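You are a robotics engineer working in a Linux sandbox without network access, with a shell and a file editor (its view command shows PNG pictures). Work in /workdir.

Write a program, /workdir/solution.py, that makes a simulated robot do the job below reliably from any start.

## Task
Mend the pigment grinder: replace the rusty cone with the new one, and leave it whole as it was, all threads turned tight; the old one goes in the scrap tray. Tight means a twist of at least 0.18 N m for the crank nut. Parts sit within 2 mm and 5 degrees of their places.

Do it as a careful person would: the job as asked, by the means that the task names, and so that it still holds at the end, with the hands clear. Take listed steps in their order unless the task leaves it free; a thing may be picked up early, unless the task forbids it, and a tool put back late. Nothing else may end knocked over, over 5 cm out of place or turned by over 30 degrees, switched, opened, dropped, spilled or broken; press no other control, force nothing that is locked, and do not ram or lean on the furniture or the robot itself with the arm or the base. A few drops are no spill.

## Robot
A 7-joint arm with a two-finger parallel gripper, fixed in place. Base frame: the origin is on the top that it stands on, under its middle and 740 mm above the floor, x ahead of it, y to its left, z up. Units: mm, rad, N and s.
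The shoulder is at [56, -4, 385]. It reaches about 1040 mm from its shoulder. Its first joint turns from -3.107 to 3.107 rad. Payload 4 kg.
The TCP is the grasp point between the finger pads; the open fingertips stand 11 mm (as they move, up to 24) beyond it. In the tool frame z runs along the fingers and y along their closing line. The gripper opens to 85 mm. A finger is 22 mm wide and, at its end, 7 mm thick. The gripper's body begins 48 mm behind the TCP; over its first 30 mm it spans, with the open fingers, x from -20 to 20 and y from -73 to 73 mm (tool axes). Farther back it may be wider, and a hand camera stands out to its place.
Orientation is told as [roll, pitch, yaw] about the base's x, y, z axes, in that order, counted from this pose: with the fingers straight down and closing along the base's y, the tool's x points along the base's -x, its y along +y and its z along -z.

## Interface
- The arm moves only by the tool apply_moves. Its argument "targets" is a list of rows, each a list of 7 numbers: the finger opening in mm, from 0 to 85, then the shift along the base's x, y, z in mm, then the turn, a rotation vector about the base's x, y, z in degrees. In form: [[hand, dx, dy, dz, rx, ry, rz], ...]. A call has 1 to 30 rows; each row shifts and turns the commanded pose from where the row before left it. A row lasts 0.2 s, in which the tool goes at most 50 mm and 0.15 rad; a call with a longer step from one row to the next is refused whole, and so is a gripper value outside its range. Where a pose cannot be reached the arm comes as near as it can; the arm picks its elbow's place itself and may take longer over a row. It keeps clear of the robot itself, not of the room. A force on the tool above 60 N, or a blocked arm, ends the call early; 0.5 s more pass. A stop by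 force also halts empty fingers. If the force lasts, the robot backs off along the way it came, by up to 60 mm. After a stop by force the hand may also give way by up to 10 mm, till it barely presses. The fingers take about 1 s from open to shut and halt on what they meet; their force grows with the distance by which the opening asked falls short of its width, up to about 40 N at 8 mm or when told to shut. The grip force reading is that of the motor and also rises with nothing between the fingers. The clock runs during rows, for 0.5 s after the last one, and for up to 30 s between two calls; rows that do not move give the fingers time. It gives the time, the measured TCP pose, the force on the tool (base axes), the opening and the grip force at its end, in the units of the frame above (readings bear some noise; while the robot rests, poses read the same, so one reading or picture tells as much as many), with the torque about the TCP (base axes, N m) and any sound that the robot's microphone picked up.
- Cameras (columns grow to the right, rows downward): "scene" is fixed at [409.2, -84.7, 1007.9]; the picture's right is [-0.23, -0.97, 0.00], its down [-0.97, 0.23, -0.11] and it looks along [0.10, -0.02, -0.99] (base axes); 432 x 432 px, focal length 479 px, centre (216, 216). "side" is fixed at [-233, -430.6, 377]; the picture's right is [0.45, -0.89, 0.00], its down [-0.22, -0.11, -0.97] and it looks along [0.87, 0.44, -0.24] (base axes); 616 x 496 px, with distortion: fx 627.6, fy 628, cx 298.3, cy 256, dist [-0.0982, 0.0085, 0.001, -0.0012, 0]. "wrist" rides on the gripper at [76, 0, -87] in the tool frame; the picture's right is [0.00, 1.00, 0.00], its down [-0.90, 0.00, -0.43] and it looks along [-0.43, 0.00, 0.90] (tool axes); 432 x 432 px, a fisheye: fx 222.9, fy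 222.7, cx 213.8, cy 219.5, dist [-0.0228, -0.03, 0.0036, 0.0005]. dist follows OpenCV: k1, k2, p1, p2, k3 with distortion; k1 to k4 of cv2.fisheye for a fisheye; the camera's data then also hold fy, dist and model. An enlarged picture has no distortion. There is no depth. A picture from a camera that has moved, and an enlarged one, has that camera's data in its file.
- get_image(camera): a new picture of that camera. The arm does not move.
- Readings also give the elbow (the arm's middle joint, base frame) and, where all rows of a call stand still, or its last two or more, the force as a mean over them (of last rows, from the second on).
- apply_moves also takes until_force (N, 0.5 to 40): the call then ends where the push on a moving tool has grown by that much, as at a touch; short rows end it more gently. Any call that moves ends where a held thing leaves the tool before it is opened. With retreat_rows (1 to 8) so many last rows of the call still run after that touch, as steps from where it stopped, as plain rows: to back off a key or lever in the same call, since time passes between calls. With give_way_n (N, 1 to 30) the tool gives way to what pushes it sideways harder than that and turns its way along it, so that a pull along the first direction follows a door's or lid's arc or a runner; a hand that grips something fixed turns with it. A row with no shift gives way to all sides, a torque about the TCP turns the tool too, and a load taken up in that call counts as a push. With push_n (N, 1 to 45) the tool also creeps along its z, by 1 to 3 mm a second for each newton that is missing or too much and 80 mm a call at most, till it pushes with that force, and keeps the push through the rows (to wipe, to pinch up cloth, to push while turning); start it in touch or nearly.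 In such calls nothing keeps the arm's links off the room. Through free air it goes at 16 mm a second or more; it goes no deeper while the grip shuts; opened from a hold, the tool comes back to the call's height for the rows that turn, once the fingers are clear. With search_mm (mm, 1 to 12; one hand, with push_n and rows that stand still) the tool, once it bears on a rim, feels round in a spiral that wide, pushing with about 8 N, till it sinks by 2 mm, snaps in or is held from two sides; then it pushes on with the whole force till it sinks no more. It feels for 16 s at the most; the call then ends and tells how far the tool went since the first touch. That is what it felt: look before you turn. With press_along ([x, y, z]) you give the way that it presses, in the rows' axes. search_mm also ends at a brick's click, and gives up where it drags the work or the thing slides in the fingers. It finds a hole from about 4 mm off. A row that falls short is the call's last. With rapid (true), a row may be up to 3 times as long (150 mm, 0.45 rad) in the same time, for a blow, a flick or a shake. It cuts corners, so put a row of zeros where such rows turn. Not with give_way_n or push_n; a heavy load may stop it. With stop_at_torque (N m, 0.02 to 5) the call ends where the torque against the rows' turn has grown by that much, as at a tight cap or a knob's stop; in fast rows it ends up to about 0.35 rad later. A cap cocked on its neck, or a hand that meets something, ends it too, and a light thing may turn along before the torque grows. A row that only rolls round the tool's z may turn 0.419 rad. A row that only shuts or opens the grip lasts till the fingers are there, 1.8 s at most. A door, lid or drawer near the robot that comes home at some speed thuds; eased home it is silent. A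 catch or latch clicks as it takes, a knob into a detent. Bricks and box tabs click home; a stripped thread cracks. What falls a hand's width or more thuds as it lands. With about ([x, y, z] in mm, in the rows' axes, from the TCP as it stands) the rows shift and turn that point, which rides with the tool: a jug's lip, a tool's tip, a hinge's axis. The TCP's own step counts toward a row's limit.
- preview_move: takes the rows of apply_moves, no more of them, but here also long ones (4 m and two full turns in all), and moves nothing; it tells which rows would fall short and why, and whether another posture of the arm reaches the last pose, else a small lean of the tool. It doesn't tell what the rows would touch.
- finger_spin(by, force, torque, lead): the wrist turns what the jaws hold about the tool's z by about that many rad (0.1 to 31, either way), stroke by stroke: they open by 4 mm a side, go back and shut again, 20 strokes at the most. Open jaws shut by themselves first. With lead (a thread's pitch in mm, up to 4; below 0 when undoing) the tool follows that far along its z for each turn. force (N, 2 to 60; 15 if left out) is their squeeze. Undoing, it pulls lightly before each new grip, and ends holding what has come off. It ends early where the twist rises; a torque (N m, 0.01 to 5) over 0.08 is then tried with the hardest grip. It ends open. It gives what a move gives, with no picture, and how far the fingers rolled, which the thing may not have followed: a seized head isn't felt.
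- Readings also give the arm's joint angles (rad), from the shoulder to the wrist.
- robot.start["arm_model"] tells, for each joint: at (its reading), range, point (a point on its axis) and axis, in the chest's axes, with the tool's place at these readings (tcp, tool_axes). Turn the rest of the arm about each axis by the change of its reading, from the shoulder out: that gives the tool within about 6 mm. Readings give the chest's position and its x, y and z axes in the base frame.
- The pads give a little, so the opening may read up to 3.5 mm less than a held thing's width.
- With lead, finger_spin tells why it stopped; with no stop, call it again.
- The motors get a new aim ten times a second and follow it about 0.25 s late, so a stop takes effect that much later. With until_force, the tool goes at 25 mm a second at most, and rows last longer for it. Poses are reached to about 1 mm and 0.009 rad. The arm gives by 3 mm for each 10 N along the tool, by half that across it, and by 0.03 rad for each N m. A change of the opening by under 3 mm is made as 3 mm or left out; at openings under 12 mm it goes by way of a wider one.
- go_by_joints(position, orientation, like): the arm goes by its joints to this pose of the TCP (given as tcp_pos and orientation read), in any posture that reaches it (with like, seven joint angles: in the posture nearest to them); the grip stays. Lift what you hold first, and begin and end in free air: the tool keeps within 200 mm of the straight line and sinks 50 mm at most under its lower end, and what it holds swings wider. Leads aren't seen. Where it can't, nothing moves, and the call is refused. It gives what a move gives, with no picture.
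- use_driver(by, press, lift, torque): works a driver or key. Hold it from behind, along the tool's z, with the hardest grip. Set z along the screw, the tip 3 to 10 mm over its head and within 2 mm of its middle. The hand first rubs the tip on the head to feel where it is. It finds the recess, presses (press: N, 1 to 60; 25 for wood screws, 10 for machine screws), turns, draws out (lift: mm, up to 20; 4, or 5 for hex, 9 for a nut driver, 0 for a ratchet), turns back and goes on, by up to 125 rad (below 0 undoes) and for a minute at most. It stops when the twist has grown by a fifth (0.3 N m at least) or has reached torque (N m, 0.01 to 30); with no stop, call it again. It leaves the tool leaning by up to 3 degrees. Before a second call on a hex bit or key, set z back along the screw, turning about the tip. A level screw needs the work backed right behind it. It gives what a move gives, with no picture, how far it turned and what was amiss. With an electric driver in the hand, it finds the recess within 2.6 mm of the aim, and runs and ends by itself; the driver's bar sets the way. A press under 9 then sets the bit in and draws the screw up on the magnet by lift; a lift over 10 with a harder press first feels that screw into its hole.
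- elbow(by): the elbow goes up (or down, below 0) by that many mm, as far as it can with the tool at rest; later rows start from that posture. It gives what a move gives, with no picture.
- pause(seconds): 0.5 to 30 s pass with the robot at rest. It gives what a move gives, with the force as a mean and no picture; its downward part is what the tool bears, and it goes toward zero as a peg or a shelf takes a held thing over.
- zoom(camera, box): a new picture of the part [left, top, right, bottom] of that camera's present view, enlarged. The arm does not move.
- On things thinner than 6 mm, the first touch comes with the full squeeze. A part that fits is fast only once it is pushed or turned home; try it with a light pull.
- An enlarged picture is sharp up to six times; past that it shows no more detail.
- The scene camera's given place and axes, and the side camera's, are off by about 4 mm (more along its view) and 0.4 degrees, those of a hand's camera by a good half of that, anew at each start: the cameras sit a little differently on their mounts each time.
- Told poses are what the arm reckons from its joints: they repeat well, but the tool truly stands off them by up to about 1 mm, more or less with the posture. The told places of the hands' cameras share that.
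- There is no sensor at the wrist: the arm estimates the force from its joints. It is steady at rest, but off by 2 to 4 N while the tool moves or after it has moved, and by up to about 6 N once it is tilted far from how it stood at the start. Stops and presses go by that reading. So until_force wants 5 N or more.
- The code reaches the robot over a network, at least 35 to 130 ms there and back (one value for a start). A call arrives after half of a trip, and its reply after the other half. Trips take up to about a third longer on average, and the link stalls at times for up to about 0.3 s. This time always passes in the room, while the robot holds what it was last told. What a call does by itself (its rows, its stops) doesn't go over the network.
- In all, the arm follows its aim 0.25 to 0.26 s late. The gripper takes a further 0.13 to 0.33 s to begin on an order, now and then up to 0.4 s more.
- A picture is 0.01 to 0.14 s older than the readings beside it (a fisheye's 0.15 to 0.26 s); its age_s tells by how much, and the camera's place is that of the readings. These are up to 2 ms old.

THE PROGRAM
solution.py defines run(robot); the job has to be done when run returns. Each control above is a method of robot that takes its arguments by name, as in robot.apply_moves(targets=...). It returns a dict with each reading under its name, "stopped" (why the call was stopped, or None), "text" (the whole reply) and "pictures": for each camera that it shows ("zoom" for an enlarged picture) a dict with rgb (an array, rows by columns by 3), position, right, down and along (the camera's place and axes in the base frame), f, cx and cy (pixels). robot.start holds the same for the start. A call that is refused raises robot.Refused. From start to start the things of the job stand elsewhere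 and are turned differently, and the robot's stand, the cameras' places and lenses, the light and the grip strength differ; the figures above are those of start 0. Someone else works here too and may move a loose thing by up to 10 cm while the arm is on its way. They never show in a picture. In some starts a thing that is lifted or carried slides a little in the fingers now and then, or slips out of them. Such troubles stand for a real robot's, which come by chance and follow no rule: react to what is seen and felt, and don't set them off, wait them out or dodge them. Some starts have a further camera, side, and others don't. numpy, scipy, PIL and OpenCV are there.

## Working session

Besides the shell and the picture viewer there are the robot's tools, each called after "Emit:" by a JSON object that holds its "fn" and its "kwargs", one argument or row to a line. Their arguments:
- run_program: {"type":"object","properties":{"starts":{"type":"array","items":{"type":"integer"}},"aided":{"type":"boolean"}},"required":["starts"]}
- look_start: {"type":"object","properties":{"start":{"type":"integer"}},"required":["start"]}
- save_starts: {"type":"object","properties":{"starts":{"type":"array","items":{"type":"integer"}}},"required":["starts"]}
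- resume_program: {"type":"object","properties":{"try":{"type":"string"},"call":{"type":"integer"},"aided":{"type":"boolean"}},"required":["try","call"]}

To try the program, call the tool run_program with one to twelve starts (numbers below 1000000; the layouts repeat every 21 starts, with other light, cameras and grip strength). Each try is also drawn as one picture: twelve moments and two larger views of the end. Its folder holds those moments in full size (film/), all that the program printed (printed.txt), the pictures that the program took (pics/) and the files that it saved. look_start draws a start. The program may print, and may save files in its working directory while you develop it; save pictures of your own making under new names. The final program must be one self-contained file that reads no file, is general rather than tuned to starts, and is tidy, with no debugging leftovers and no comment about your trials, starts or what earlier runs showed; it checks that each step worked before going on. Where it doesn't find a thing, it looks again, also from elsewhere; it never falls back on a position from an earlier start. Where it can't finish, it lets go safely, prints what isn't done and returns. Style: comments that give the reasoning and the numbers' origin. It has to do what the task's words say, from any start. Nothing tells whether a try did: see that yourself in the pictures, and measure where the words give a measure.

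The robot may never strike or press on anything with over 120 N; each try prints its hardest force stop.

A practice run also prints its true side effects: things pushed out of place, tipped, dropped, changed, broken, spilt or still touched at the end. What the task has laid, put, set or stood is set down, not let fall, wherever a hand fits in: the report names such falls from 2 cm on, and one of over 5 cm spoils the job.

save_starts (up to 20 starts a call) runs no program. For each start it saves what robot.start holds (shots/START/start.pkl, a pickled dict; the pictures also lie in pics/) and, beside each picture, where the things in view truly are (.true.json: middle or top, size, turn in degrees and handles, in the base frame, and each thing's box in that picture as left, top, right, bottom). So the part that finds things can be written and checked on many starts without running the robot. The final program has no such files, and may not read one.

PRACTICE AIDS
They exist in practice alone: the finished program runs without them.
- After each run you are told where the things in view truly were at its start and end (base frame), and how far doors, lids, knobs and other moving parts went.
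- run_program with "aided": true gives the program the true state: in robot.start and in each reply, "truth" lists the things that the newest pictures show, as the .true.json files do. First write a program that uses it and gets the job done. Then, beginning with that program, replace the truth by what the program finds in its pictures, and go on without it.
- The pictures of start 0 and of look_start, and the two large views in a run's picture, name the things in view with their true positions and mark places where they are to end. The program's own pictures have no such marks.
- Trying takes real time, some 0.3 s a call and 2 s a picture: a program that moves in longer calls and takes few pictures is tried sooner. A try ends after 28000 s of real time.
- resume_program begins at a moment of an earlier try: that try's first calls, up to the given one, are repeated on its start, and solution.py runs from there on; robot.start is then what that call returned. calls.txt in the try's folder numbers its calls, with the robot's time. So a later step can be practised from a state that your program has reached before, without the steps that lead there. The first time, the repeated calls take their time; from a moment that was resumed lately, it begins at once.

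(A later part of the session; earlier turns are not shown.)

```bash
cd /workdir; sed -n 1,520p core.py
```

```text
"""Replace the rusty cone of the pigment grinder and leave the grinder whole and tight.

The grinder is a stack on one spindle: cone, hopper, cover, crank and nut. The program unscrews
the nut, lays the parts out on free bench, sets the rusty cone into the scrap tray and builds the
stack again round the new cone. Every part is found by matching its rims, which are circles of
known size, to the edges in the hand camera's pictures, and is looked at again before each grip.

Units are mm, rad, N and N m, in the base frame unless a comment says otherwise. The sizes of
the parts are measured from calibrated pictures of them.
"""
import cv2
import numpy as np
from scipy import ndimage
from scipy.optimize import least_squares
from scipy.spatial.transform import Rotation


class Mishap(Exception):
    """A step didn't work, but may after a new look."""


class Failure(Exception):
    """The job can't be finished."""


# ---------------------------------------------------------------------------------- geometry

UP = np.array([0.0, 0.0, 1.0])
FLAT = np.array([1.0, 1.0, 0.0])
UPRIGHT = np.eye(3)


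def turn(vector):
    return Rotation.from_rotvec(vector).as_matrix()


def wrap(angle):
    return (angle + np.pi) % (2 * np.pi) - np.pi


def way(angle):
    """The level unit vector at this angle from the base's x."""
    return np.stack([np.cos(angle), np.sin(angle), np.zeros_like(angle, float)], -1)


def length(vector):
    return np.linalg.norm(vector, axis=-1)


def tilt_of(axis):
    """The rotation vector that takes the vertical to this axis."""
    normal = np.cross(UP, axis)
    return normal / max(length(normal), 1e-9) * np.arctan2(length(normal), axis[2])


def yaw_of(axes):
    """Where the x of these axes points once their z is set vertical."""
    x = turn(-tilt_of(axes[:, 2] * np.sign(axes[2, 2]))) @ axes[:, 0]
    return np.arctan2(x[1], x[0])


def tool_axes(heading, tilt=(0, 0, 0)):
    """Fingers down, the camera's side towards the heading, and all that tilted."""
    return turn(tilt) @ turn(heading * UP) @ np.diag([1.0, -1.0, -1.0])


def grid(centre, half, step):
    line = np.arange(-round(half / step), round(half / step) + 1) * step
    x, y = np.meshgrid(line, line)
    return centre + np.stack([x, y, 0 * x], -1)


# ------------------------------------------------------------------------------------- parts
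# A shape is a list of edge points in the part's own axes (origin in the middle of its foot).
# Each row holds the point, the edge's direction there, and two normals that have to face the
# camera for the edge to show. A normal of zeros asks nothing.

NEAR, FAR = 1, -1


def rim(height, radius, side=0, count=48, flank=0.0):
    """A circle that shows all round or on one side, unless a flank of this slope hides it."""
    out = way((np.arange(count) + 0.5) * 2 * np.pi / count)
    return np.hstack([out * radius + UP * height, np.cross(UP, out), out * side + UP * flank / 4,
                      out * bool(flank) + UP * flank])


def straight(start, end, count=16):
    along = np.subtract(end, start) / length(np.subtract(end, start))
    return np.hstack([np.linspace(start, end, count), np.tile(along, (count, 1)),
                      np.zeros((count, 6))])


def shifted(shape, offset):
    return shape + np.r_[offset, np.zeros(9)]


def bore(height):
    """The 8.6 mm bore with its 1 mm chamfer."""
    return np.vstack([rim(height, 5.3, count=32), rim(height - 1, 4.3, FAR, 32)])


# Colours are (log red/green, log green/blue, log brightness) less those of the bench's wood,
# which takes out the light and the camera's colour cast. Each is a lowest and a highest triple.
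WOOD = (-0.10, -0.11, -0.65), (0.11, 0.14, 0.50)
RED = (0.20, -0.45, -1.40), (0.90, -0.05, -0.30)
BLUE = (-1.20, -1.30, -1.50), (-0.15, -0.38, 0.50)
BRASS = (-0.15, 0.18, -1.60), (0.40, 0.90, 0.60)
STEEL = (-0.45, -0.55, -0.55), (0.05, -0.12, 1.00)
BLACK = (-0.45, -0.55, -1.70), (0.10, -0.10, -0.35)
RUST = (0.03, -0.30, -1.50), (0.50, 0.10, -0.05)
BROWN = (0.03, -0.25, -1.30), (0.30, 0.12, 0.20)


class Part:
    """What a part looks like, how it is held, and where it is believed to be.

    face is a circle (height, radius) on which its colour shows; pinch is the height at which
    the pads' ends bear, and width its width there; seat is its foot's height in the grinder.
    """

    def __init__(self, name, shape, colour, face, top, radius, pinch, width, seat, lever=None):
        self.name, self.colour, self.face = name, colour, rim(*face)[:, :3]
        self.top, self.radius, self.pinch, self.width, self.seat = top, radius, pinch, width, seat
        self.round = np.vstack(shape)
        self.mouth = self.round[0, 2]  # the height of the bore's upper end
        self.lever = lever
        self.shape = np.vstack(shape + [lever]) if lever is not None else self.round
        self.opening = min(width + 24, 80)
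        self.foot, self.axes = None, UPRIGHT
        self.level = seat  # its foot's height while it is on the spindle
        self.home = 0.0    # the way that it points in the grinder
        self.lost = True

    def middle(self):
        level = (self.shape[:, :3].min(0) + self.shape[:, :3].max(0)) / 2 * FLAT
        return self.foot + self.axes @ (level + UP * self.top / 2)

    def extent(self):
        """The radius round its middle that a picture of it has to cover."""
        return 54 if self.lever is not None else np.hypot(self.radius, self.top / 2) + 12


KNOB = 61  # from the crank's bore to its knob
KNOB_TOP = shifted(rim(28, 4.5), (KNOB, 0, 0))[:, :3]
SPINDLE_TOP = 129
NUT_FREE = SPINDLE_TOP - 1.6  # the chamfers let the loose nut sink this far
SPINDLE_TIP = rim(SPINDLE_TOP, 3.1)
RECESS_TOP = 52  # the ring that takes the hopper
RECESS = np.vstack([rim(RECESS_TOP, 29.5, count=64), rim(RECESS_TOP, 33.2, count=32)])
BASE = np.vstack([straight(a + 11 * UP, b + 11 * UP) for a, b in (
    (way(k) * 51.6 - way(k + np.pi / 2) * 44, way(k) * 51.6 + way(k + np.pi / 2) * 44)
    for k in np.arange(4) * np.pi / 2)])


def make_parts():
    cone = [rim(34, 9.7), rim(33, 10.7, NEAR), bore(34), rim(8, 19.6, FAR, 64, 0.55),
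            rim(1.5, 19.9, NEAR, 64)]
    hopper = [rim(44, 27), rim(44, 25), rim(43, 28), rim(43, 24, FAR), rim(1, 24, FAR),
              rim(1, 28, NEAR)]
    cover = [rim(22, 11), bore(22), rim(11, 11, NEAR), rim(9, 28, FAR, 96), rim(6.5, 28, NEAR, 96)]
    lever = np.vstack([straight((16, y, 5), (48, y, 5)) for y in (-5.5, 5.5)]
                      + [shifted(rim(21.5, 8.6, count=24), (KNOB, 0, 0))])
    nut = [rim(17, 13), rim(16, 14), bore(17), rim(6, 14.1, NEAR)]
    return (Part('rusty cone', cone, RUST, (34, 7.5), 34, 20, 29, 22, 46),
            Part('new cone', cone, STEEL, (34, 7.5), 34, 20, 29, 22, 46),
            Part('hopper', hopper, BRASS, (44, 26), 44, 28, 30, 56, 46),
            Part('cover', cover, BLACK, (10, 19), 22, 28, 17, 22, 84),
            Part('crank', [rim(14, 11), bore(14)], STEEL, (14, 8), 30, 11, 7, 22, 106, lever),
            Part('nut', nut, BRASS, (17, 9), 17, 14, 11, 28, 120))


class Fallen(Part):
    """A part that has rolled over about its x, as a part with axes of its own.

    Their origin lies on the bench under the grip, and their x is the hand's heading. The vectors
    given are in the part's first axes: its edges as seen from above, its outermost points, the
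    vertical, the heading and the grip. A roll about that x, or a push sideways, tips it back.
    """

    def __init__(self, name, colour, edges, hull, up, front, grip, width, roll=0.0, push=0.0):
        left = np.cross(up, front)
        axes = np.column_stack([np.cross(left, up), left, up])
        axes /= length(axes.T)
        hull = (np.vstack(hull)[:, :3] - grip) @ axes
        height = -hull[:, 2].min()
        rows = shifted(np.vstack(edges), np.negative(grip)).reshape(-1, 4, 3) @ axes
        shape = shifted(rows.reshape(-1, 12), UP * height)
        pinch = max(height - 7, 6.5)  # the fingers end 5 mm lower
        super().__init__(name, [shape], colour, (height, 3), 2 * height, width / 2, pinch, width, 0)
        self.opening = width + 14
        self.lever = shape  # every edge tells its direction
        self.hull, self.roll, self.push = hull + UP * height, -roll * axes[0], push


def end_edges(height, radius, outwards, up):
    """The rim of an end face: all of it if that faces up, else its upper half."""
    edge = rim(height, radius, count=24)
    return edge[(edge[:, 1] * up[1] > 0.27 * radius) | (up[2] * outwards > 0.3)]


def fallen_crank(angle):
    """On its side the crank is held by the knob. On its back, where the arm covers that, by the
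    arm; it would then roll on to a leaning finger, so it is pushed over."""
    on_back, side = abs(angle) > 2.5, np.sign(angle)
    up = [0.24 if on_back else -0.08, np.sin(angle), np.cos(angle)]  # hub and knob both bear
    knob = [shifted(rim(height, radius), (KNOB, 0, 0)) for height, radius in ((24, 8.6), (30, 3))]
    hull = [rim(0, 11), rim(14, 11), *knob]
    edges = [end_edges(0, 11, -1, up), end_edges(14, 11, 1, up)]
    edges += [straight((14, 5.5 * side * y, z), (66, 5.5 * side * y, z), 20)
              for y, z in ((1, 0), (-1, 0) if on_back else (1, 5))]
    if on_back:
        edges += [rim(0, 5.3, count=12), straight((67, -4, 0), (67, 4, 0), 6)]
        return Fallen('crank', STEEL, edges, hull, up, way(0.0), (32, 0, 2.5), 11, push=27)
    edges.append(straight((KNOB - 3, 0, 30), (KNOB + 3, 0, 30), 4))
    for x in (-1, 1):
        edges += [straight((11 * x, 0, 6), (11 * x, 0, 13), 5),
                  straight((KNOB + 5 * x, 0, 11), (KNOB + 8.2 * x, 0, 21), 8)]
    return Fallen('crank', BROWN, edges, hull, up, UP, (KNOB, 0, 23), 17, roll=0.8 * side)


def fallen_round(part, profile, angle, grip, roll):
    """A round part on its flank, from the heights and radii of that."""
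    up = [0, np.sin(angle), np.cos(angle)]
    edges = [end_edges(*profile[0], -1, up), end_edges(*profile[-1], 1, up)]
    edges += [straight((r * x, 0, z + 1), (next_r * x, 0, next_z - 1), int(next_z - z) // 2)
              for (z, r), (next_z, next_r) in zip(profile, profile[1:]) for x in (-1, 1)]
    hull = [rim(*circle) for circle in profile]
    return Fallen(part.name, part.colour, edges, hull, up, UP, (0, 0, grip), 2 * part.radius, roll)


def fallen_poses(part):
    """How else a part may lie. Each roll takes its weight some 10 degrees past the balance."""
    if part.name == 'crank':  # 1.44 is its side; at the other angles it leans on something
        angles = np.outer([1.05, 1.44, 1.85, 2.25], [-1, 1]).ravel()
        return [fallen_crank(angle) for angle in (np.pi, *angles)]
    if part.name == 'hopper':
        return [fallen_round(part, [(0, 28), (44, 28)], np.pi / 2, 22, 0.85)]
    if 'cone' in part.name:
        return [fallen_round(part, [(0, 19.7), (8, 19.7), (23, 11), (34, 10.7)], 1.9, 5, 1.1)]
    return []


# ---------------------------------------------------------------------------------- pictures

GOOD_MATCH = 0.5  # a rim that is there scores 0.6 to 0.9, wood grain and paint below 0.4


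def within(colours, limits):
    return ((colours >= limits[0]) & (colours <= limits[1])).all(-1)


class View:
    """A picture without distortion and the camera that took it."""

    def __init__(self, picture, correction=np.zeros(6), wood=None, hand=None):
        self.rgb = picture['rgb'].astype(np.float32)
        self.focal = picture['f']
        self.centre = np.array([picture['cx'], picture['cy']]) - 0.5
        self.told = (np.array(picture['position'], float),
                     np.column_stack([picture['right'], picture['down'], picture['along']]))
        self.correct(correction)
        self.wood = self.wood_colour() if wood is None else wood
        self.hand = hand  # the tool's place, axes and finger gap
        self.fields = {}

    def correct(self, correction):
        """Shift and turn the told camera by six numbers in its own axes."""
        origin, axes = self.told
        self.origin, self.axes = origin + axes @ correction[:3], axes @ turn(correction[3:])

    def local(self, points):
        return (points - self.origin) @ self.axes

    def pixels(self, points):
        local = self.local(points)
        return self.focal * local[..., :2] / np.maximum(local[..., 2:], 1e-3) + self.centre

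    def scale(self, point):
        """Pixels per mm at this point."""
        return self.focal / max(self.local(point)[2], 30)

    def shows(self, pixels):
        return ((pixels >= 2) & (pixels <= np.array(self.rgb.shape[1::-1]) - 3)).all(-1)

    @staticmethod
    def sample(image, pixels):
        table = np.clip(pixels, -1e4, 1e4).reshape(-1, pixels.shape[-2], 2).astype(np.float32)
        values = cv2.remap(image, table, None, cv2.INTER_LINEAR, borderMode=cv2.BORDER_REPLICATE)
        return values.reshape(*pixels.shape[:-1], -1)

    def tints(self):
        log = np.log(cv2.GaussianBlur(self.rgb, (0, 0), 0.8) + 6)
        return np.dstack([log[..., 0] - log[..., 1], log[..., 1] - log[..., 2], log.mean(2)])

    def wood_colour(self):
        """The bench is by far the largest light orange thing in a wide picture."""
        tints = self.tints()
        orange = tints[within(tints, ((0.1, 0.29, 4.3), (0.55, 0.65, 6)))]
        return np.median(orange, 0) if len(orange) else np.array([0.27, 0.4, 4.8])

    def colours(self, points):
        """The colour at each point, relative to the wood; NaN outside the picture."""
        pixels = self.pixels(points)
        values = self.sample(self.tints(), pixels) - self.wood
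        return np.where(self.shows(pixels)[..., None], values, np.nan)

    def smoothed(self, sigma):
        # The logarithm lets edges on the black cover count like those on bright steel.
        return cv2.GaussianBlur(np.log(self.rgb + 40), (0, 0), sigma)

    def edge_field(self, sigma):
        """Edge direction as a complex number of twice the angle, of size 1 on a clear edge."""
        sigma = round(sigma, 1)
        if sigma not in self.fields:
            image = self.smoothed(sigma)
            dx, dy = (cv2.Sobel(image, -1, *order) * sigma / 8 for order in ((1, 0), (0, 1)))
            xx, yy, xy = (dx * dx).sum(2), (dy * dy).sum(2), (dx * dy).sum(2)
            self.fields[sigma] = (xx - yy + 2j * xy) / (xx + yy + 0.03 ** 2)  # 0.03: the grain
        return self.fields[sigma]

    def behind_fingers(self, points):
        """A finger is 22 mm wide, with its link as thick, and ends 20 mm beyond the TCP."""
        position, axes, gap = self.hand
        points, eye = (points - position) @ axes, (self.origin - position) @ axes
        share = (np.linspace(-15, 20, 8)[:, None] - eye[2]) / (points[:, 2] - eye[2])
        x, y, _ = abs(eye + share[..., None] * (points - eye)).T
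        return ((share.T < 1) & (x < 11) & (y > gap / 2 + 1) & (y < gap / 2 + 22)).any(1)

    def outline(self, shape, foot, axes):
        """The shape's points that face the camera, their pixels, and their normals there."""
        points = foot + shape[:, :3] @ axes.T
        sight = (self.origin - points) / length(self.origin - points)[:, None]
        facing = ~self.behind_fingers(points)
        for face in shape[:, 6:9], shape[:, 9:]:
            facing &= (((face @ axes.T) * sight).sum(1) > 0.08) | ~face.any(1)
        pixels = self.pixels(points)
        along = self.pixels(points + 0.1 * shape[:, 3:6] @ axes.T) - pixels
        normals = along[:, ::-1] * [1, -1] / np.maximum(length(along), 1e-9)[:, None]
        return shape[facing, :3], pixels[facing], normals[facing]

    def match(self, shape, feet, axes, blur=0.2):
        """For each foot, how well the picture's edges run along the shape's (-1 to 1)."""
        feet = np.reshape(feet, (-1, 3))
        field = self.edge_field(max(1.0, blur * self.scale(feet.mean(0))))
        points, _, normals = self.outline(shape, feet.mean(0), axes)
        wanted = (normals[:, 0] - 1j * normals[:, 1]) ** 2
        scores = []
        for some in np.array_split(feet, len(feet) // 4000 + 1):
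            pixels = self.pixels(some[:, None] + points @ axes.T)
            shown = self.shows(pixels)
            index = np.rint(pixels * shown[..., None]).astype(int)
            scores.append(((field[index[..., 1], index[..., 0]] * wanted).real * shown).sum(1))
        return np.concatenate(scores) / max(len(points), 1)

    def nearest_edges(self, pixels, normals, reach):
        """The edge next to each pixel along its normal, and how clear it is (0 to 1)."""
        steps = np.arange(-np.ceil(2 * reach + 2), np.ceil(2 * reach + 2) + 0.1, 0.5)
        lines = self.sample(self.smoothed(1.0), pixels[:, None] + steps[:, None] * normals[:, None])
        slope = length(lines[:, 2:] - lines[:, :-2])
        before, here, after, steps = slope[:, :-2], slope[:, 1:-1], slope[:, 2:], steps[2:-2]
        clear = (here > before) * (here >= after) * here ** 2 / (here ** 2 + 0.05 ** 2)
        best = np.arange(len(pixels)), (clear * np.exp(-0.5 * (steps / reach) ** 2)).argmax(1)
        bend = np.minimum(before - 2 * here + after, -1e-9)
        offset = steps[best[1]] + np.clip(0.25 * (before - after) / bend, -0.5, 0.5)[best]
        return pixels + offset[:, None] * normals, clear[best]


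def refine(views, shape, foot, axes, lift=0.0, tilt=0.0, yaw=0.0):
    """Fit a pose to the edges. The foot is free to shift level; lift, tilt and yaw say by about
    how much it may change in those ways."""
    slack = np.array([3, 3, lift, tilt, tilt, yaw])
    change = np.zeros(6)

    def pose(change):
        return foot + (change * slack)[:3], turn((change * slack)[3:]) @ axes

    def misses(change):
        at, held = pose(change)
        rows = [change]
        for view, points, edges, normals, clear, unit in seen:
            miss = ((view.pixels(at + points @ held.T) - edges) * normals).sum(1) / unit
            rows.append(np.sqrt(clear / 2) * miss / np.sqrt(1 + miss ** 2))  # outliers level off
        return np.concatenate(rows)

    for reach in (0.7, 0.4, 0.3, 0.25):  # mm; neighbouring rims lie 1 mm apart
        seen = []
        for view in views:
            points, pixels, normals = view.outline(shape, *pose(change))
            shown, span = view.shows(pixels), reach * view.scale(foot)
            if shown.any():
                edges, clear = view.nearest_edges(pixels[shown], normals[shown], max(1.0, span))
                unit = max(0.5, 0.4 * span)
                seen.append((view, points[shown], edges, normals[shown], clear, unit))
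        change = least_squares(misses, change, method='lm').x
    return pose(change)


def best_place(view, shape, foot, axes, half):
    """The best matching foot within half mm of this one, at its height."""
    for half, step in ((half, 0.8), (1.2, 0.3)):
        feet = grid(foot, half, step).reshape(-1, 3)
        foot = feet[view.match(shape, feet, axes, 0.8 * step).argmax()]
    return foot


def locate(view, shape, foot, axes, half):
    """The same, fitted to the edges."""
    return refine([view], shape, best_place(view, shape, foot, axes, half), axes)[0]


def best_yaw(view, shape, foot, yaws):
    scores = [view.match(shape, foot, turn(yaw * UP), 0.8)[0] for yaw in yaws]
    return turn(yaws[np.argmax(scores)] * UP)


def best_tilt(views, part, foot, axes, tilts):
    """The best matching of these tilts. They keep the mouth, the plainest feature, in place."""
    mouth = foot + axes[:, 2] * part.mouth
    poses = [(mouth - held[:, 2] * part.mouth, held) for held in turn(tilts) @ axes]
    # The mouth's own rims hardly change with the tilt, so only the others have a vote.
    shape = part.shape[length(part.shape[:, :3] - UP * part.mouth) > 13]
    return max(poses, key=lambda pose: sum(view.match(shape, *pose, 0.8)[0] for view in views))


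def peaks(scores, places, count, apart):
    """The places of the highest local maxima, which lie at least so many cells apart."""
    top = scores == ndimage.maximum_filter(scores, 2 * apart + 1)
    order = np.argsort(-scores[top])[:count]
    return list(zip(scores[top][order], places[top][order]))


def has_colour(view, part, foot, axes):
    colours = view.colours(foot + part.face @ axes.T)
    return within(colours, part.colour).mean() > 0.4


def lacks_knob(view, part, foot, axes):
    """On its back the crank looks much the same, but for the knob."""
    colours = view.colours(foot + KNOB_TOP @ axes.T)
    return part.lever is not None and (within(colours, BROWN) & ~within(colours, WOOD)).mean() < 0.3


def candidates(view, part, centre, half):
    """Poses in a wide picture at which this part may stand, upright or leaning, best first."""
    feet = grid(centre, half, 1.5)
    stances = [UPRIGHT] + [turn(0.3 * way(k * np.pi / 3)) for k in range(6)]
    found = []
    for axes in stances:
        scores = view.match(part.round, feet, axes, 1.0).reshape(feet.shape[:2])
        for score, foot in peaks(scores, feet, 5, 8):
            if score > 0.3 and has_colour(view, part, foot, axes):
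                foot, held = refine([view], part.round, foot, axes, tilt=0.1)
                if part.lever is not None:
                    held = best_yaw(view, part.lever, foot, np.arange(0, 2 * np.pi, 0.03))
                if not lacks_knob(view, part, foot, held):
                    found.append((view.match(part.shape, foot, held)[0], foot, held))
        if found and max(entry[0] for entry in found) > 0.7:
            break
    found.sort(key=lambda entry: -entry[0])
    return [entry[1:] for entry in found if entry[0] > GOOD_MATCH - 0.05]


def find_fallen(view, part, feet):
    """The part as it lies, if it lies at one of these places."""
    stances = turn(np.arange(0, 2 * np.pi, 0.08)[:, None] * UP)
    best, least = None, GOOD_MATCH
    for pose in fallen_poses(part):
        colours = view.colours(feet[:, None] + pose.face[::6])
        near = feet[(within(colours, pose.colour) & ~within(colours, WOOD)).mean(1) > 0.6]
        if len(near):
            scores = np.array([view.match(pose.shape, near, axes, 1.4) for axes in stances])
            stance, foot = np.unravel_index(scores.argmax(), scores.shape)
            foot = best_place(view, pose.shape, near[foot], stances[stance], 3)
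            pose.foot, pose.axes = refine([view], pose.shape, foot, stances[stance], yaw=0.05)
            score = view.match(pose.shape, pose.foot, pose.axes, 0.3)[0]
            if score > least:
                best, least = pose, score
    return best


def red_bases(view, centre, half):
    """Places where a dark red plate stands on wood. The leaflet's grinders stand on white."""
    cells = grid(centre * FLAT + 15 * UP, half, 4.0)
    colours = view.colours(cells)
    distance = length(grid(np.zeros(3), 112, 4.0))

    def share(mask, region):
        return cv2.filter2D(mask.astype(np.float32), -1, region / region.sum())

    red = share(within(colours, RED), distance < 56)
    wood = share(within(colours, WOOD), (distance > 76) & (distance < 112))
    return [cell * FLAT for score, cell in peaks(red * wood, cells, 3, 15) if score > 0.06]


def blue_tray(view, centre, half):
    """The middle of a whole blue square of the tray's size (110 mm), or None."""
    cells = grid(centre * FLAT + 22 * UP, half, 2.0)  # just under its rim
    blue = ndimage.binary_closing(within(view.colours(cells), BLUE), iterations=2)
    labels, count = ndimage.label(ndimage.binary_opening(blue, iterations=1))
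    for label in 1 + np.argsort(-np.bincount(labels.ravel())[1:])[:3]:
        middle, sides, _ = cv2.minAreaRect(cells[labels == label][:, :2].astype(np.float32))
        if 95 < min(sides) and max(sides) < 140:
            return np.array([*middle, 0.0])
    return None


class Bench:
    """A map of the bench top, from wide pictures taken at several places."""

    STEP = 3.0

    def __init__(self, views, grinder):
        self.cells = grid(grinder, 510, self.STEP)
        colours = np.array([view.colours(self.cells) for view in views])
        wood = within(colours, WOOD).any(0)
        top = self.grown(self.grown(wood, -3), 21) | (length(self.cells - grinder) < 70)
        labels, _ = ndimage.label(self.grown(top, -18))
        top = ndimage.binary_fill_holes(labels == labels[self.index(grinder)])
        self.to_edge = self.distance(top) - self.distance(~top)
```

```bash
cd /workdir; sed -n 520,1020p core.py
```

```text
        self.to_edge = self.distance(top) - self.distance(~top)
        # Paint lies flat, so it looks the same from two places; whatever stands up does not, even
        # if it is wooden. Paint differs by 0.04 at most, a block 24 mm high by 0.13 and more.
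        self.to_thing = self.distance(self.parallax(colours[..., 2]) < 0.06)

    @staticmethod
    def parallax(maps):
        """How much the fine detail differs between the two maps of brightness that agree best."""
        blur = ndimage.gaussian_filter
        detail = [blur(image, 1) - blur(image, 5) for image in np.nan_to_num(maps)]
        unseen = np.isnan(maps)
        return np.sqrt(np.min([blur((detail[a] - detail[b]) ** 2 + (unseen[a] | unseen[b]), 2)
                               for a in range(len(maps)) for b in range(a)], 0))

    def distance(self, mask):
        return ndimage.distance_transform_edt(np.pad(mask, 1))[1:-1, 1:-1] * self.STEP

    def grown(self, mask, by):
        return self.distance(mask) > -by if by < 0 else self.distance(~mask) <= by

    def forget(self, point, radius):
        near = length(self.cells - point * FLAT) < radius
        self.to_thing = self.distance((self.to_thing > 0) | near)

    def index(self, points):
        index = np.rint((points - self.cells[0, 0]) / self.STEP).astype(int)
        index = np.clip(index, 0, len(self.cells) - 1)
        return index[..., 1], index[..., 0]

    def inset(self, points):
        """How far inside the bench's edge and the leaflet's foot these points lie."""
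        return self.to_edge[self.index(points)]

    def clearance(self, points):
        return np.minimum(self.inset(points), self.to_thing[self.index(points)])


# --------------------------------------------------------------------------------------- arm

WRIST = 310            # from the TCP back to the wrist joint
WRIST_REACH = 258, 700  # radii round the first joint within which the wrist gets over the bench
PAD_END = 18           # the pads bear this far beyond the TCP; the fingers end 5 mm further


class Arm:
    """Absolute moves on top of the robot's relative rows, and the hand camera."""

    def __init__(self, robot):
        start = robot.start
        self.robot = robot
        self.pivot = np.add(start['chest position'], start['arm_model']['point'][0]) * FLAT
        self.opening = min(85.0, start['finger_gap'])
        self.held = None
        self.read(start)
        self.aim, self.aim_axes = self.position, self.axes
        self.lens = start['pictures']['wrist']
        camera = np.column_stack([self.lens['right'], self.lens['down'], self.lens['along']])
        self.camera = self.axes.T @ (self.lens['position'] - self.position), self.axes.T @ camera
        self.correction = np.zeros(6)
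        self.wood = None

    def read(self, reply):
        self.position = np.array(reply['tcp_pos'], float)
        self.axes = (Rotation.from_euler('xyz', reply['orientation']).as_matrix()
                     @ np.diag([-1.0, 1.0, -1.0]))
        self.gap = reply['finger_gap']

    def azimuth(self, point):
        return np.arctan2(point[..., 1] - self.pivot[1], point[..., 0] - self.pivot[0])

    def radius(self, point):
        return length((point - self.pivot) * FLAT)

    def lean(self, point, tilt=np.zeros(3)):
        """This tilt of the tool, with as much lean added as the wrist needs to get there."""
        radius = self.radius(point + turn(tilt) @ UP * WRIST)
        angle = np.arcsin(np.clip((np.clip(radius, *WRIST_REACH) - radius) / WRIST, -0.6, 0.6))
        return tilt + angle * way(self.azimuth(point) + np.pi / 2)

    def follow(self, poses, **options):
        """Go through these poses, one a row. Tells whether the tool got to the last."""
        for first in range(0, len(poses), 30):
            path = [(self.aim, self.aim_axes)] + poses[first:first + 30]
            rows = []
            for (start, start_axes), (end, end_axes) in zip(path, path[1:]):
                rotation = Rotation.from_matrix(end_axes @ start_axes.T).as_rotvec(degrees=True)
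                rows.append([float(x) for x in (self.opening, *(end - start), *rotation)])
            reply = self.robot.apply_moves(targets=rows, **options)
            self.aim, self.aim_axes = path[-1]
            self.read(reply)
            short = bool(reply['stopped']) or length(self.position - self.aim) > 6
            if short or 'push_n' in options:  # the robot then counts on from where it is
                self.aim, self.aim_axes = self.position, self.axes
            if self.held and self.gap < self.held.width - 5:  # the pads give by 3.5 mm at most
                part, self.held = self.held, None
                part.foot, part.lost = self.position * FLAT, True
                raise Mishap(f'the {part.name} slipped out of the fingers')
            if reply['stopped'] and 'blocked' in reply['stopped']:
                raise Mishap('the arm was blocked')
            if short:
                return False
        return True

    def move(self, position, axes=None, step=45, settle=False, **options):
        """Swing round the first joint to a pose. The heading is counted from the arm's own
        direction, which is the last joint's angle, so that joint never crosses its stop."""
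        axes = self.aim_axes if axes is None else axes
        start, end = ([self.azimuth(p), self.radius(p), p[2], wrap(yaw_of(a) - self.azimuth(p)),
                       *tilt_of(-a[:, 2])]
                      for p, a in ((self.aim, self.aim_axes), (position, axes)))
        change = np.subtract(end, start)
        change[0] = wrap(change[0])
        travel = length([change[0] * max(start[1], end[1]), change[1], change[2]])
        rotation = abs(change[0] + change[3]) + length(change[4:])
        count = int(np.ceil(max(1, travel / step, rotation / 0.14)))
        stations = np.linspace(start, start + change, count + 1)[1:]
        poses = [(self.pivot + way(angle) * radius + UP * height, tool_axes(angle + heading, tilt))
                 for angle, radius, height, heading, *tilt in stations]
        # The arm lags by 0.25 s and a picture by as much: two still rows keep it sharp in place.
        return self.follow(poses + poses[-1:] * (2 * settle), **options)

    def roll(self, angle, about, rise=0.0):
        """Turn about the vertical through a point, rising evenly."""
        count = int(np.ceil(abs(angle) / 0.4))  # a row may roll by 0.419
        turns = [(k / count, turn(UP * angle * k / count)) for k in range(1, count + 1)]
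        poses = [(about + spin @ (self.aim - about) + UP * rise * share, spin @ self.aim_axes)
                 for share, spin in turns]
        return self.follow(poses)

    def fingers(self, opening):
        self.opening = opening
        self.follow([(self.aim, self.aim_axes)])

    def tighten(self, angle, lead, torque):
        """Screw a thing down. Tells how far it turned, and whether it came to the torque."""
        reply = self.robot.finger_spin(by=angle, force=30, torque=torque, lead=lead)
        self.read(reply)
        self.aim, self.aim_axes, self.opening = self.position, self.axes, self.gap
        return abs(reply['fingers rolled']), 'torque asked for' in reply['text']

    def look(self, point, radius):
        """An enlarged hand picture of a ball round this point."""
        origin, axes = self.camera
        x, y, z = axes.T @ (self.axes.T @ (point - self.position) - origin)
        angle = np.arctan2(np.hypot(x, y), z)
        angle *= np.polyval([*self.lens['dist'][::-1], 1], angle ** 2)  # the fisheye's law
        middle = self.lens['f'] * angle * np.array([x, y]) / max(np.hypot(x, y), 1e-9)
        size = self.lens['rgb'].shape[0]
        half = self.lens['f'] * np.arctan(radius / length([x, y, z]))
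        half = np.clip(half, size / 12, size / 2.5)  # past six times it gets no sharper
        u, v = np.clip(middle + [self.lens['cx'], self.lens['cy']], half, size - half)
        box = [int(u - half), int(v - half), int(u + half), int(v + half)]
        return View(self.robot.zoom(camera='wrist', box=box)['pictures']['zoom'],
                    self.correction, self.wood, (self.position, self.axes, self.gap))

    def hold(self, part):
        """Note where the part sits in the hand."""
        self.held = part
        self.grasp = self.axes.T @ (part.foot - self.position), self.axes.T @ part.axes

    def carried(self):
        """The held part's foot and axes as the hand stands now."""
        return self.position + self.axes @ self.grasp[0], self.axes @ self.grasp[1]

    def carry(self, foot, axes=None, step=32, **options):
        """Move so that the held part's foot comes to this point."""
        axes = self.aim_axes if axes is None else axes
        return self.move(foot - axes @ self.grasp[0], axes, step, **options)


# --------------------------------------------------------------------------------------- job

SURVEY_HEIGHT = 340  # the TCP's; the leaflet, the tallest thing on the bench, is 265 high
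TRAVEL_HEIGHT = 185  # the TCP's; the fingertips then pass 25 mm over the whole grinder
CARRY_HEIGHT = 150   # a held part's foot, 13 mm over the whole grinder
TOUCH = 7            # N; the force reading is off by up to 4 N in motion
PITCH = 1.25         # the spindle's M8 thread
STROKE = 4.0         # rad a grip, well within the last joint's range of 6.1
RISE = STROKE * PITCH / (2 * np.pi)
TIGHT = 0.3          # N m; the 0.18 asked for and a margin for the reading
TRIES = 6


class Job:

    def __init__(self, robot):
        self.robot = robot
        self.arm = Arm(robot)
        self.parts = make_parts()
        self.rusty, self.new, self.hopper, self.cover, self.crank, self.nut = self.parts
        self.stack = [self.rusty, self.hopper, self.cover, self.crank, self.nut]  # on the spindle
        self.spindle = self.base_axes = self.tray = self.bench = None
        self.bad_spots, self.kept_free = [], []

    def steps(self):
        steps = [('find the grinder, the tray and the new cone', self.survey)]
        for part in (self.nut, self.crank, self.cover, self.hopper):
            steps.append((f'take off the {part.name}', lambda part=part: self.park(part)))
        steps.append(('put the rusty cone into the scrap tray', self.scrap))
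        for part in (self.new, self.hopper, self.cover, self.crank):
            steps.append((f'fit the {part.name}', lambda part=part: self.fit(part)))
        return steps + [('screw on the nut and tighten it', self.screw_on)]

    def attempt(self, step):
        """Every step starts from what it sees and holds, so it can simply be begun again."""
        for left in reversed(range(TRIES)):
            try:
                return step()
            except Mishap as mishap:
                if not left:
                    raise Failure(mishap)

    # ----- getting about

    def rise(self, height=TRAVEL_HEIGHT):
        arm = self.arm
        if arm.held:
            foot = arm.carried()[0]
            height = max(height, arm.position[2] - foot[2] + CARRY_HEIGHT)
            if length((foot - self.spindle) * FLAT) < 10 and foot[2] < SPINDLE_TOP + 3:
                self.draw_off(arm.held, foot[2])
        if arm.aim[2] < height - 1:
            arm.move(arm.aim * FLAT + UP * height, step=25 if arm.held else 45)

    def draw_off(self, part, level):
        """Slowly up the spindle: a part that sticks would lift the whole grinder."""
        arm = self.arm
        start = arm.aim
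        if not arm.move(start + UP * (SPINDLE_TOP + 6 - level), step=5, until_force=15):
            arm.move(start, step=5, until_force=15)
            self.release()
            part.level = np.clip(level, part.seat, NUT_FREE - 0.5)
            self.stack.append(part)
            raise Mishap(f'the {part.name} sticks on the spindle')

    def travel(self, position, axes):
        """Go up, across and down, so that nothing on the bench is in the way."""
        self.rise(max(position[2], TRAVEL_HEIGHT))
        down = self.arm.aim[2] > position[2] + 1
        self.arm.move(position * FLAT + UP * self.arm.aim[2], axes, settle=not down)
        if down:
            self.arm.move(position, settle=True)

    def look_down(self, point, radius, height=SURVEY_HEIGHT):
        """A picture from nearly straight over a point; the camera is 76 mm ahead of the TCP."""
        arm = self.arm
        heading = arm.azimuth(point)
        place = arm.pivot + way(heading) * np.clip(arm.radius(point) - 50, 260, 640)
        self.travel(place + UP * height, tool_axes(heading))
        return arm.look(point, radius)

    # ----- finding things

    def survey(self):
        arm = self.arm
        self.rise(SURVEY_HEIGHT)
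        self.find_grinder(self.grinder_guesses())
        self.calibrate()
        view = self.look_down(self.spindle + 60 * UP, 100, 260)
        self.base_axes = self.sight_base(view, np.arange(0, np.pi / 2, 0.02))
        foot = self.spindle + UP * self.crank.seat
        axes = best_yaw(view, self.crank.lever, foot, np.arange(0, 2 * np.pi, 0.02))
        _, axes = refine([view], self.crank.lever, foot, axes, yaw=0.05)
        if view.match(self.crank.lever, foot, axes, 0.5)[0] < GOOD_MATCH:
            raise Mishap("the crank's arm can't be made out")
        self.crank.axes, self.crank.home = axes, yaw_of(axes)
        along = way(arm.azimuth(self.spindle))
        views = [self.look_down(arm.pivot + along * radius, 600) for radius in (660, 480, 300)]
        self.bench = Bench(views, self.spindle)
        trays = [blue_tray(view, self.spindle, 500) for view in views]
        self.tray = next((tray for tray in trays if tray is not None), None)
        if self.tray is None:
            self.find_tray()
        self.find(self.new)
        self.bench.forget(self.new.foot, 45)  # it is kept track of as a part
        self.kept_free = [self.free_spot(self.hopper)[0]]  # the widest grip has the first choice

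    def grinder_guesses(self):
        """Where to look: what the scene camera shows, then all round the arm."""
        arm = self.arm
        rows, columns = self.robot.start['pictures']['scene']['rgb'].shape[:2]
        for _ in range(2):
            picture = self.robot.zoom(camera='scene', box=[0, 0, columns, rows])['pictures']['zoom']
            for place in red_bases(View(picture), arm.pivot, 800):
                if 200 < arm.radius(place) < 760:
                    yield place
            aside = way(np.clip(arm.azimuth(arm.aim) + 0.9, -2.5, 2.5))  # the arm may hide it
            self.travel(arm.pivot + aside * 300 + UP * SURVEY_HEIGHT, arm.aim_axes)
        for azimuth in np.arange(-1.6, 2.5, 0.8):
            yield arm.pivot + way(azimuth) * 480

    def find_grinder(self, guesses):
        for guess in guesses:
            self.arm.wood = None
            wide = self.look_down(guess, 400)
            self.arm.wood = wide.wood
            for place in red_bases(wide, guess, 330):
                self.spindle = place
                if self.sight_grinder(self.look_down(place + 70 * UP, 90), 28):
                    return
        raise Failure('the grinder is nowhere to be seen')

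    def stack_shape(self):
        """The rims on the spindle's axis that show from above as the stack now stands."""
        shown = [part for part in self.stack[-1:] + [self.cover] if part in self.stack]
        shape = [shifted(part.round, UP * part.level) for part in dict.fromkeys(shown)]
        if self.nut not in self.stack:
            shape.append(SPINDLE_TIP)
        if self.hopper not in self.stack:
            shape.append(RECESS)
        return np.vstack(shape)

    def sight_grinder(self, view, half=8):
        """Measure the spindle's place anew. Tells whether the grinder is about where it was."""
        shape = self.stack_shape()
        foot = locate(view, shape, self.spindle, UPRIGHT, half)
        if view.match(shape, foot, UPRIGHT, 0.4)[0] < GOOD_MATCH - 0.15:  # parts hide each other
            return False
        if self.nut not in self.stack:  # the parts have play on it; its own tip has none
            tip = locate(view, SPINDLE_TIP, foot, UPRIGHT, 0.8)
            if view.match(SPINDLE_TIP, tip, UPRIGHT)[0] > GOOD_MATCH:
                foot = tip
        self.spindle = foot
        for part in self.stack:
            part.foot, part.lost = foot + UP * part.level, False
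        return True

    def sight_base(self, view, yaws):
        axes = best_yaw(view, BASE, self.spindle, yaws)
        return refine([view], BASE, self.spindle, axes, yaw=0.03)[1]

    def calibrate(self):
        """The camera sits some mm off its told place, and a bore forgives under 2 mm. Seen from
        several sides and heights, the nut has to stay in one place at its known height."""
        arm, shape = self.arm, self.stack_shape()
        heading, sightings = arm.azimuth(self.spindle), []
        spread = np.array([2, 2, 4, 0.004, 0.004, 0.004, 10, 10, 0.6])  # camera, then grinder

        def misses(unknown):
            values, rows = unknown * spread, [unknown]
            for view, seen in sightings:
                view.correct(values[:6])
                miss = view.local(top + values[6:]) - seen
                depth = miss @ seen / length(seen)
                # 0.4 mm across the line of sight, from the arm; along it, from the rims' size.
                rows.append((miss - depth * seen / length(seen)) / 0.4)
                rows.append([depth / (0.7 * (length(seen) / 150) ** 2)])
            return np.concatenate(rows)

        stations = (0, 250, 0), (70, 190, 0), (0, 175, 0), (0, 175, 2), (0, 175, -2)
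        for back, height, swing in stations:
            top = self.spindle + UP * (self.nut.seat + self.nut.top)
            place = self.spindle - way(heading) * back + UP * height
            arm.move(place, tool_axes(heading + swing), settle=True)
            view = arm.look(top - 20 * UP, 48)
            feet = [best_place(view, shape, self.spindle + UP * lift, UPRIGHT, 8)
                    for lift in range(-6, 7, 3)]
            foot = feet[view.match(shape, feet, UPRIGHT).argmax()]
            foot, _ = refine([view], shape, foot, UPRIGHT, lift=4)
            if view.match(shape, foot, UPRIGHT)[0] < GOOD_MATCH - 0.1:
                raise Mishap("the nut can't be made out")
            sightings.append((view, view.local(foot + UP * top[2])))
            values = least_squares(misses, np.zeros(9), loss='soft_l1').x * spread
            arm.correction, self.spindle = values[:6], (top + values[6:]) * FLAT
        for part in self.stack:
            part.foot = self.spindle + UP * part.seat

    def search_places(self, first):
        """Middles of pictures that cover the bench within reach, from this point outwards."""
        yield first
        cells = self.bench.cells[::5, ::5].reshape(-1, 3)
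        cells = cells[(self.bench.inset(cells) > 15) & (self.arm.radius(cells) < 800)]
        cells = cells[abs(cells - first).max(1) > 110]
        while len(cells):
            nearest = cells[length(cells - first).argmin()]
            place = cells[length(cells - nearest) < 150].mean(0)
            yield place
            cells = cells[(abs(cells - place).max(1) > 110) & (length(cells - nearest) > 30)]

    def find_tray(self):
        for place in self.search_places(self.spindle if self.tray is None else self.tray):
            self.tray = blue_tray(self.look_down(place, 260), place, 250)
            if self.tray is not None:
                return
        raise Failure('the scrap tray is nowhere to be seen')

    def lose(self, part):
        part.lost = True
        if part in self.stack:
            self.stack.remove(part)

    def find_on_spindle(self, part):
        """What falls over the spindle mostly slides down it, though not always all the way."""
        arm = self.arm
        self.travel(self.spindle + UP * 220, tool_axes(arm.azimuth(self.spindle)))
        view = arm.look(self.spindle + 110 * UP, 85)
        feet = self.spindle + np.arange(part.seat, SPINDLE_TOP + 1)[:, None] * UP
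        part.foot, part.axes = feet[view.match(part.round, feet, UPRIGHT, 1.0).argmax()], UPRIGHT
        if part.lever is not None:
            part.axes = best_yaw(view, part.lever, part.foot, np.arange(0, 2 * np.pi, 0.03))
        # Rust on the red base and black round the spindle have faint rims.
        seen = self.measure(part, GOOD_MATCH - 0.15)
        if not seen or length((part.foot - self.spindle) * FLAT) > 8:
            return False
        part.level = part.seat if part.foot[2] < part.seat + 3 else part.foot[2]
        part.lost = False
        self.stack.append(part)
        return True

    def find(self, part):
        """Look for a part where it was last, then all over the bench."""
        arm = self.arm
        first = arm.aim * FLAT if part.foot is None else part.foot * FLAT
        by_grinder = part.foot is not None and length(first - self.spindle) < 100
        if by_grinder and self.find_on_spindle(part):
            return
        others = [other.foot for other in self.parts if other is not part and not other.lost]
        for height in (SURVEY_HEIGHT, SURVEY_HEIGHT + 40):
            for place in self.search_places(first):
                view = self.look_down(place, 150, height)
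                for foot, axes in candidates(view, part, place + 3 * UP, 135)[:2]:
                    if self.bench.inset(foot) > -5 and all(length(at - foot) > 20 for at in others):
                        part.foot, part.axes = foot, axes
                        # A part that lies upside down would seem to be sunk into the bench.
                        if self.measure(part) and part.foot[2] > -4:
                            part.lost = False
                            return
                if part is self.crank:
                    self.seek_fallen_crank(view, place)
        raise Failure(f'the {part.name} is nowhere to be seen standing')

    def seek_fallen_crank(self, view, place):
        """Round parts mostly land on their feet, but the crank's weight is all on one side."""
        feet = grid(place, 135, 2.5).reshape(-1, 3)
        fallen = fallen_crank(view, feet[self.bench.inset(feet) > 0])
        if fallen:  # the leaflet shows a crank too, so the closer look stays above its height
            view = self.look_down(fallen.middle(), 70)
            fallen = fallen_crank(view, grid(fallen.foot, 12, 1.0).reshape(-1, 3))
        if fallen:
            self.crank.foot = fallen.foot
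            self.roll_over(fallen)
            raise Mishap('the crank had fallen over')

    def measure(self, part, least=GOOD_MATCH):
        """Height and tilt from two close pictures: a part may stand on the board, or its edge."""
        arm, views = self.arm, []
        axes = tool_axes(arm.azimuth(part.foot), arm.lean(part.foot))
        for side in (-35, 35):
            place = part.foot - axes[:, 2] * 130 + axes[:, 1] * side
            if length((place - self.spindle) * FLAT) < 170:
                place[2] = max(place[2], TRAVEL_HEIGHT)
            if views:
                arm.move(place, settle=True)
            else:
                self.travel(place, axes)
            views.append(arm.look(part.middle(), part.extent() + 8))
        sight = (views[0].origin - part.foot) / (views[0].origin - part.foot)[2]
        foot = best_place(views[0], part.shape, part.foot, part.axes, 10)
        feet = foot + np.arange(-12, 12, 0.5)[:, None] * sight  # all alike in the first picture
        foot = feet[views[1].match(part.shape, feet, part.axes, 0.6).argmax()]
        yaw = 0.05 * (part.lever is not None)
        foot, axes = refine(views, part.shape, foot, part.axes, 4, 0.15, yaw)
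        foot, axes = foot + (axes[:, 2] - UP) * part.mouth, turn(UP * yaw_of(axes))
        upright = refine(views, part.shape, foot, axes, 4, 0, yaw)
        leaning = best_tilt(views, part, foot, axes, grid(np.zeros(3), 0.5, 0.04).reshape(-1, 3))
        for _ in range(2):
            leaning = refine(views, part.shape, *leaning, 4, 0.15, yaw)
        scores = [np.mean([view.match(part.shape, *pose) for view in views])
                  for pose in (upright, leaning)]
        leans = scores[1] > scores[0] + 0.04  # more freedom always gains a little
        part.foot, part.axes = leaning if leans else upright
        feet = grid(part.foot, 0.9, 0.3)  # each picture shares the arm's error of up to 1 mm
        return (all(view.match(part.shape, feet, part.axes).max() > least for view in views)
                and any(has_colour(view, part, part.foot, part.axes) for view in views)
                and not all(lacks_knob(view, part, part.foot, part.axes) for view in views))

    def sight(self, part, half=8):
        """Measure anew a part that is in view. Tells whether it is about where it was."""
        view = self.arm.look(part.middle(), part.extent() + half / 2)
        foot, axes = best_place(view, part.round, part.foot, part.axes, half), part.axes
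        if part.lever is None:
            foot, axes = refine([view], part.shape, foot, axes)
        else:
            axes = best_yaw(view, part.lever, foot, yaw_of(axes) + np.arange(-0.4, 0.4, 0.02))
            foot, axes = refine([view], part.shape, foot, axes, yaw=0.05)
        if view.match(part.shape, foot, axes, 0.3)[0] < GOOD_MATCH - 0.2:  # black on black is faint
            return False
        part.foot, part.axes = foot, axes
        return True

    def sight_held(self):
        """Measure how the part sits in the hand: it may have slid or turned on the way."""
        arm, part = self.arm, self.arm.held
        part.foot, part.axes = arm.carried()
        view = arm.look(part.middle(), part.extent() + 4)
        yaw = 0.05 * (part.lever is not None)
        foot = best_place(view, part.shape, part.foot, part.axes, 8)
        foot, axes = refine([view], part.shape, foot, part.axes, 0, 0.02, yaw)
        moved = length(foot - part.foot) > 1.2
        if moved or view.match(part.shape, foot, axes, 0.3)[0] < GOOD_MATCH:
            feet = [best_place(view, part.round, part.foot - UP * drop, part.axes, 8)
```

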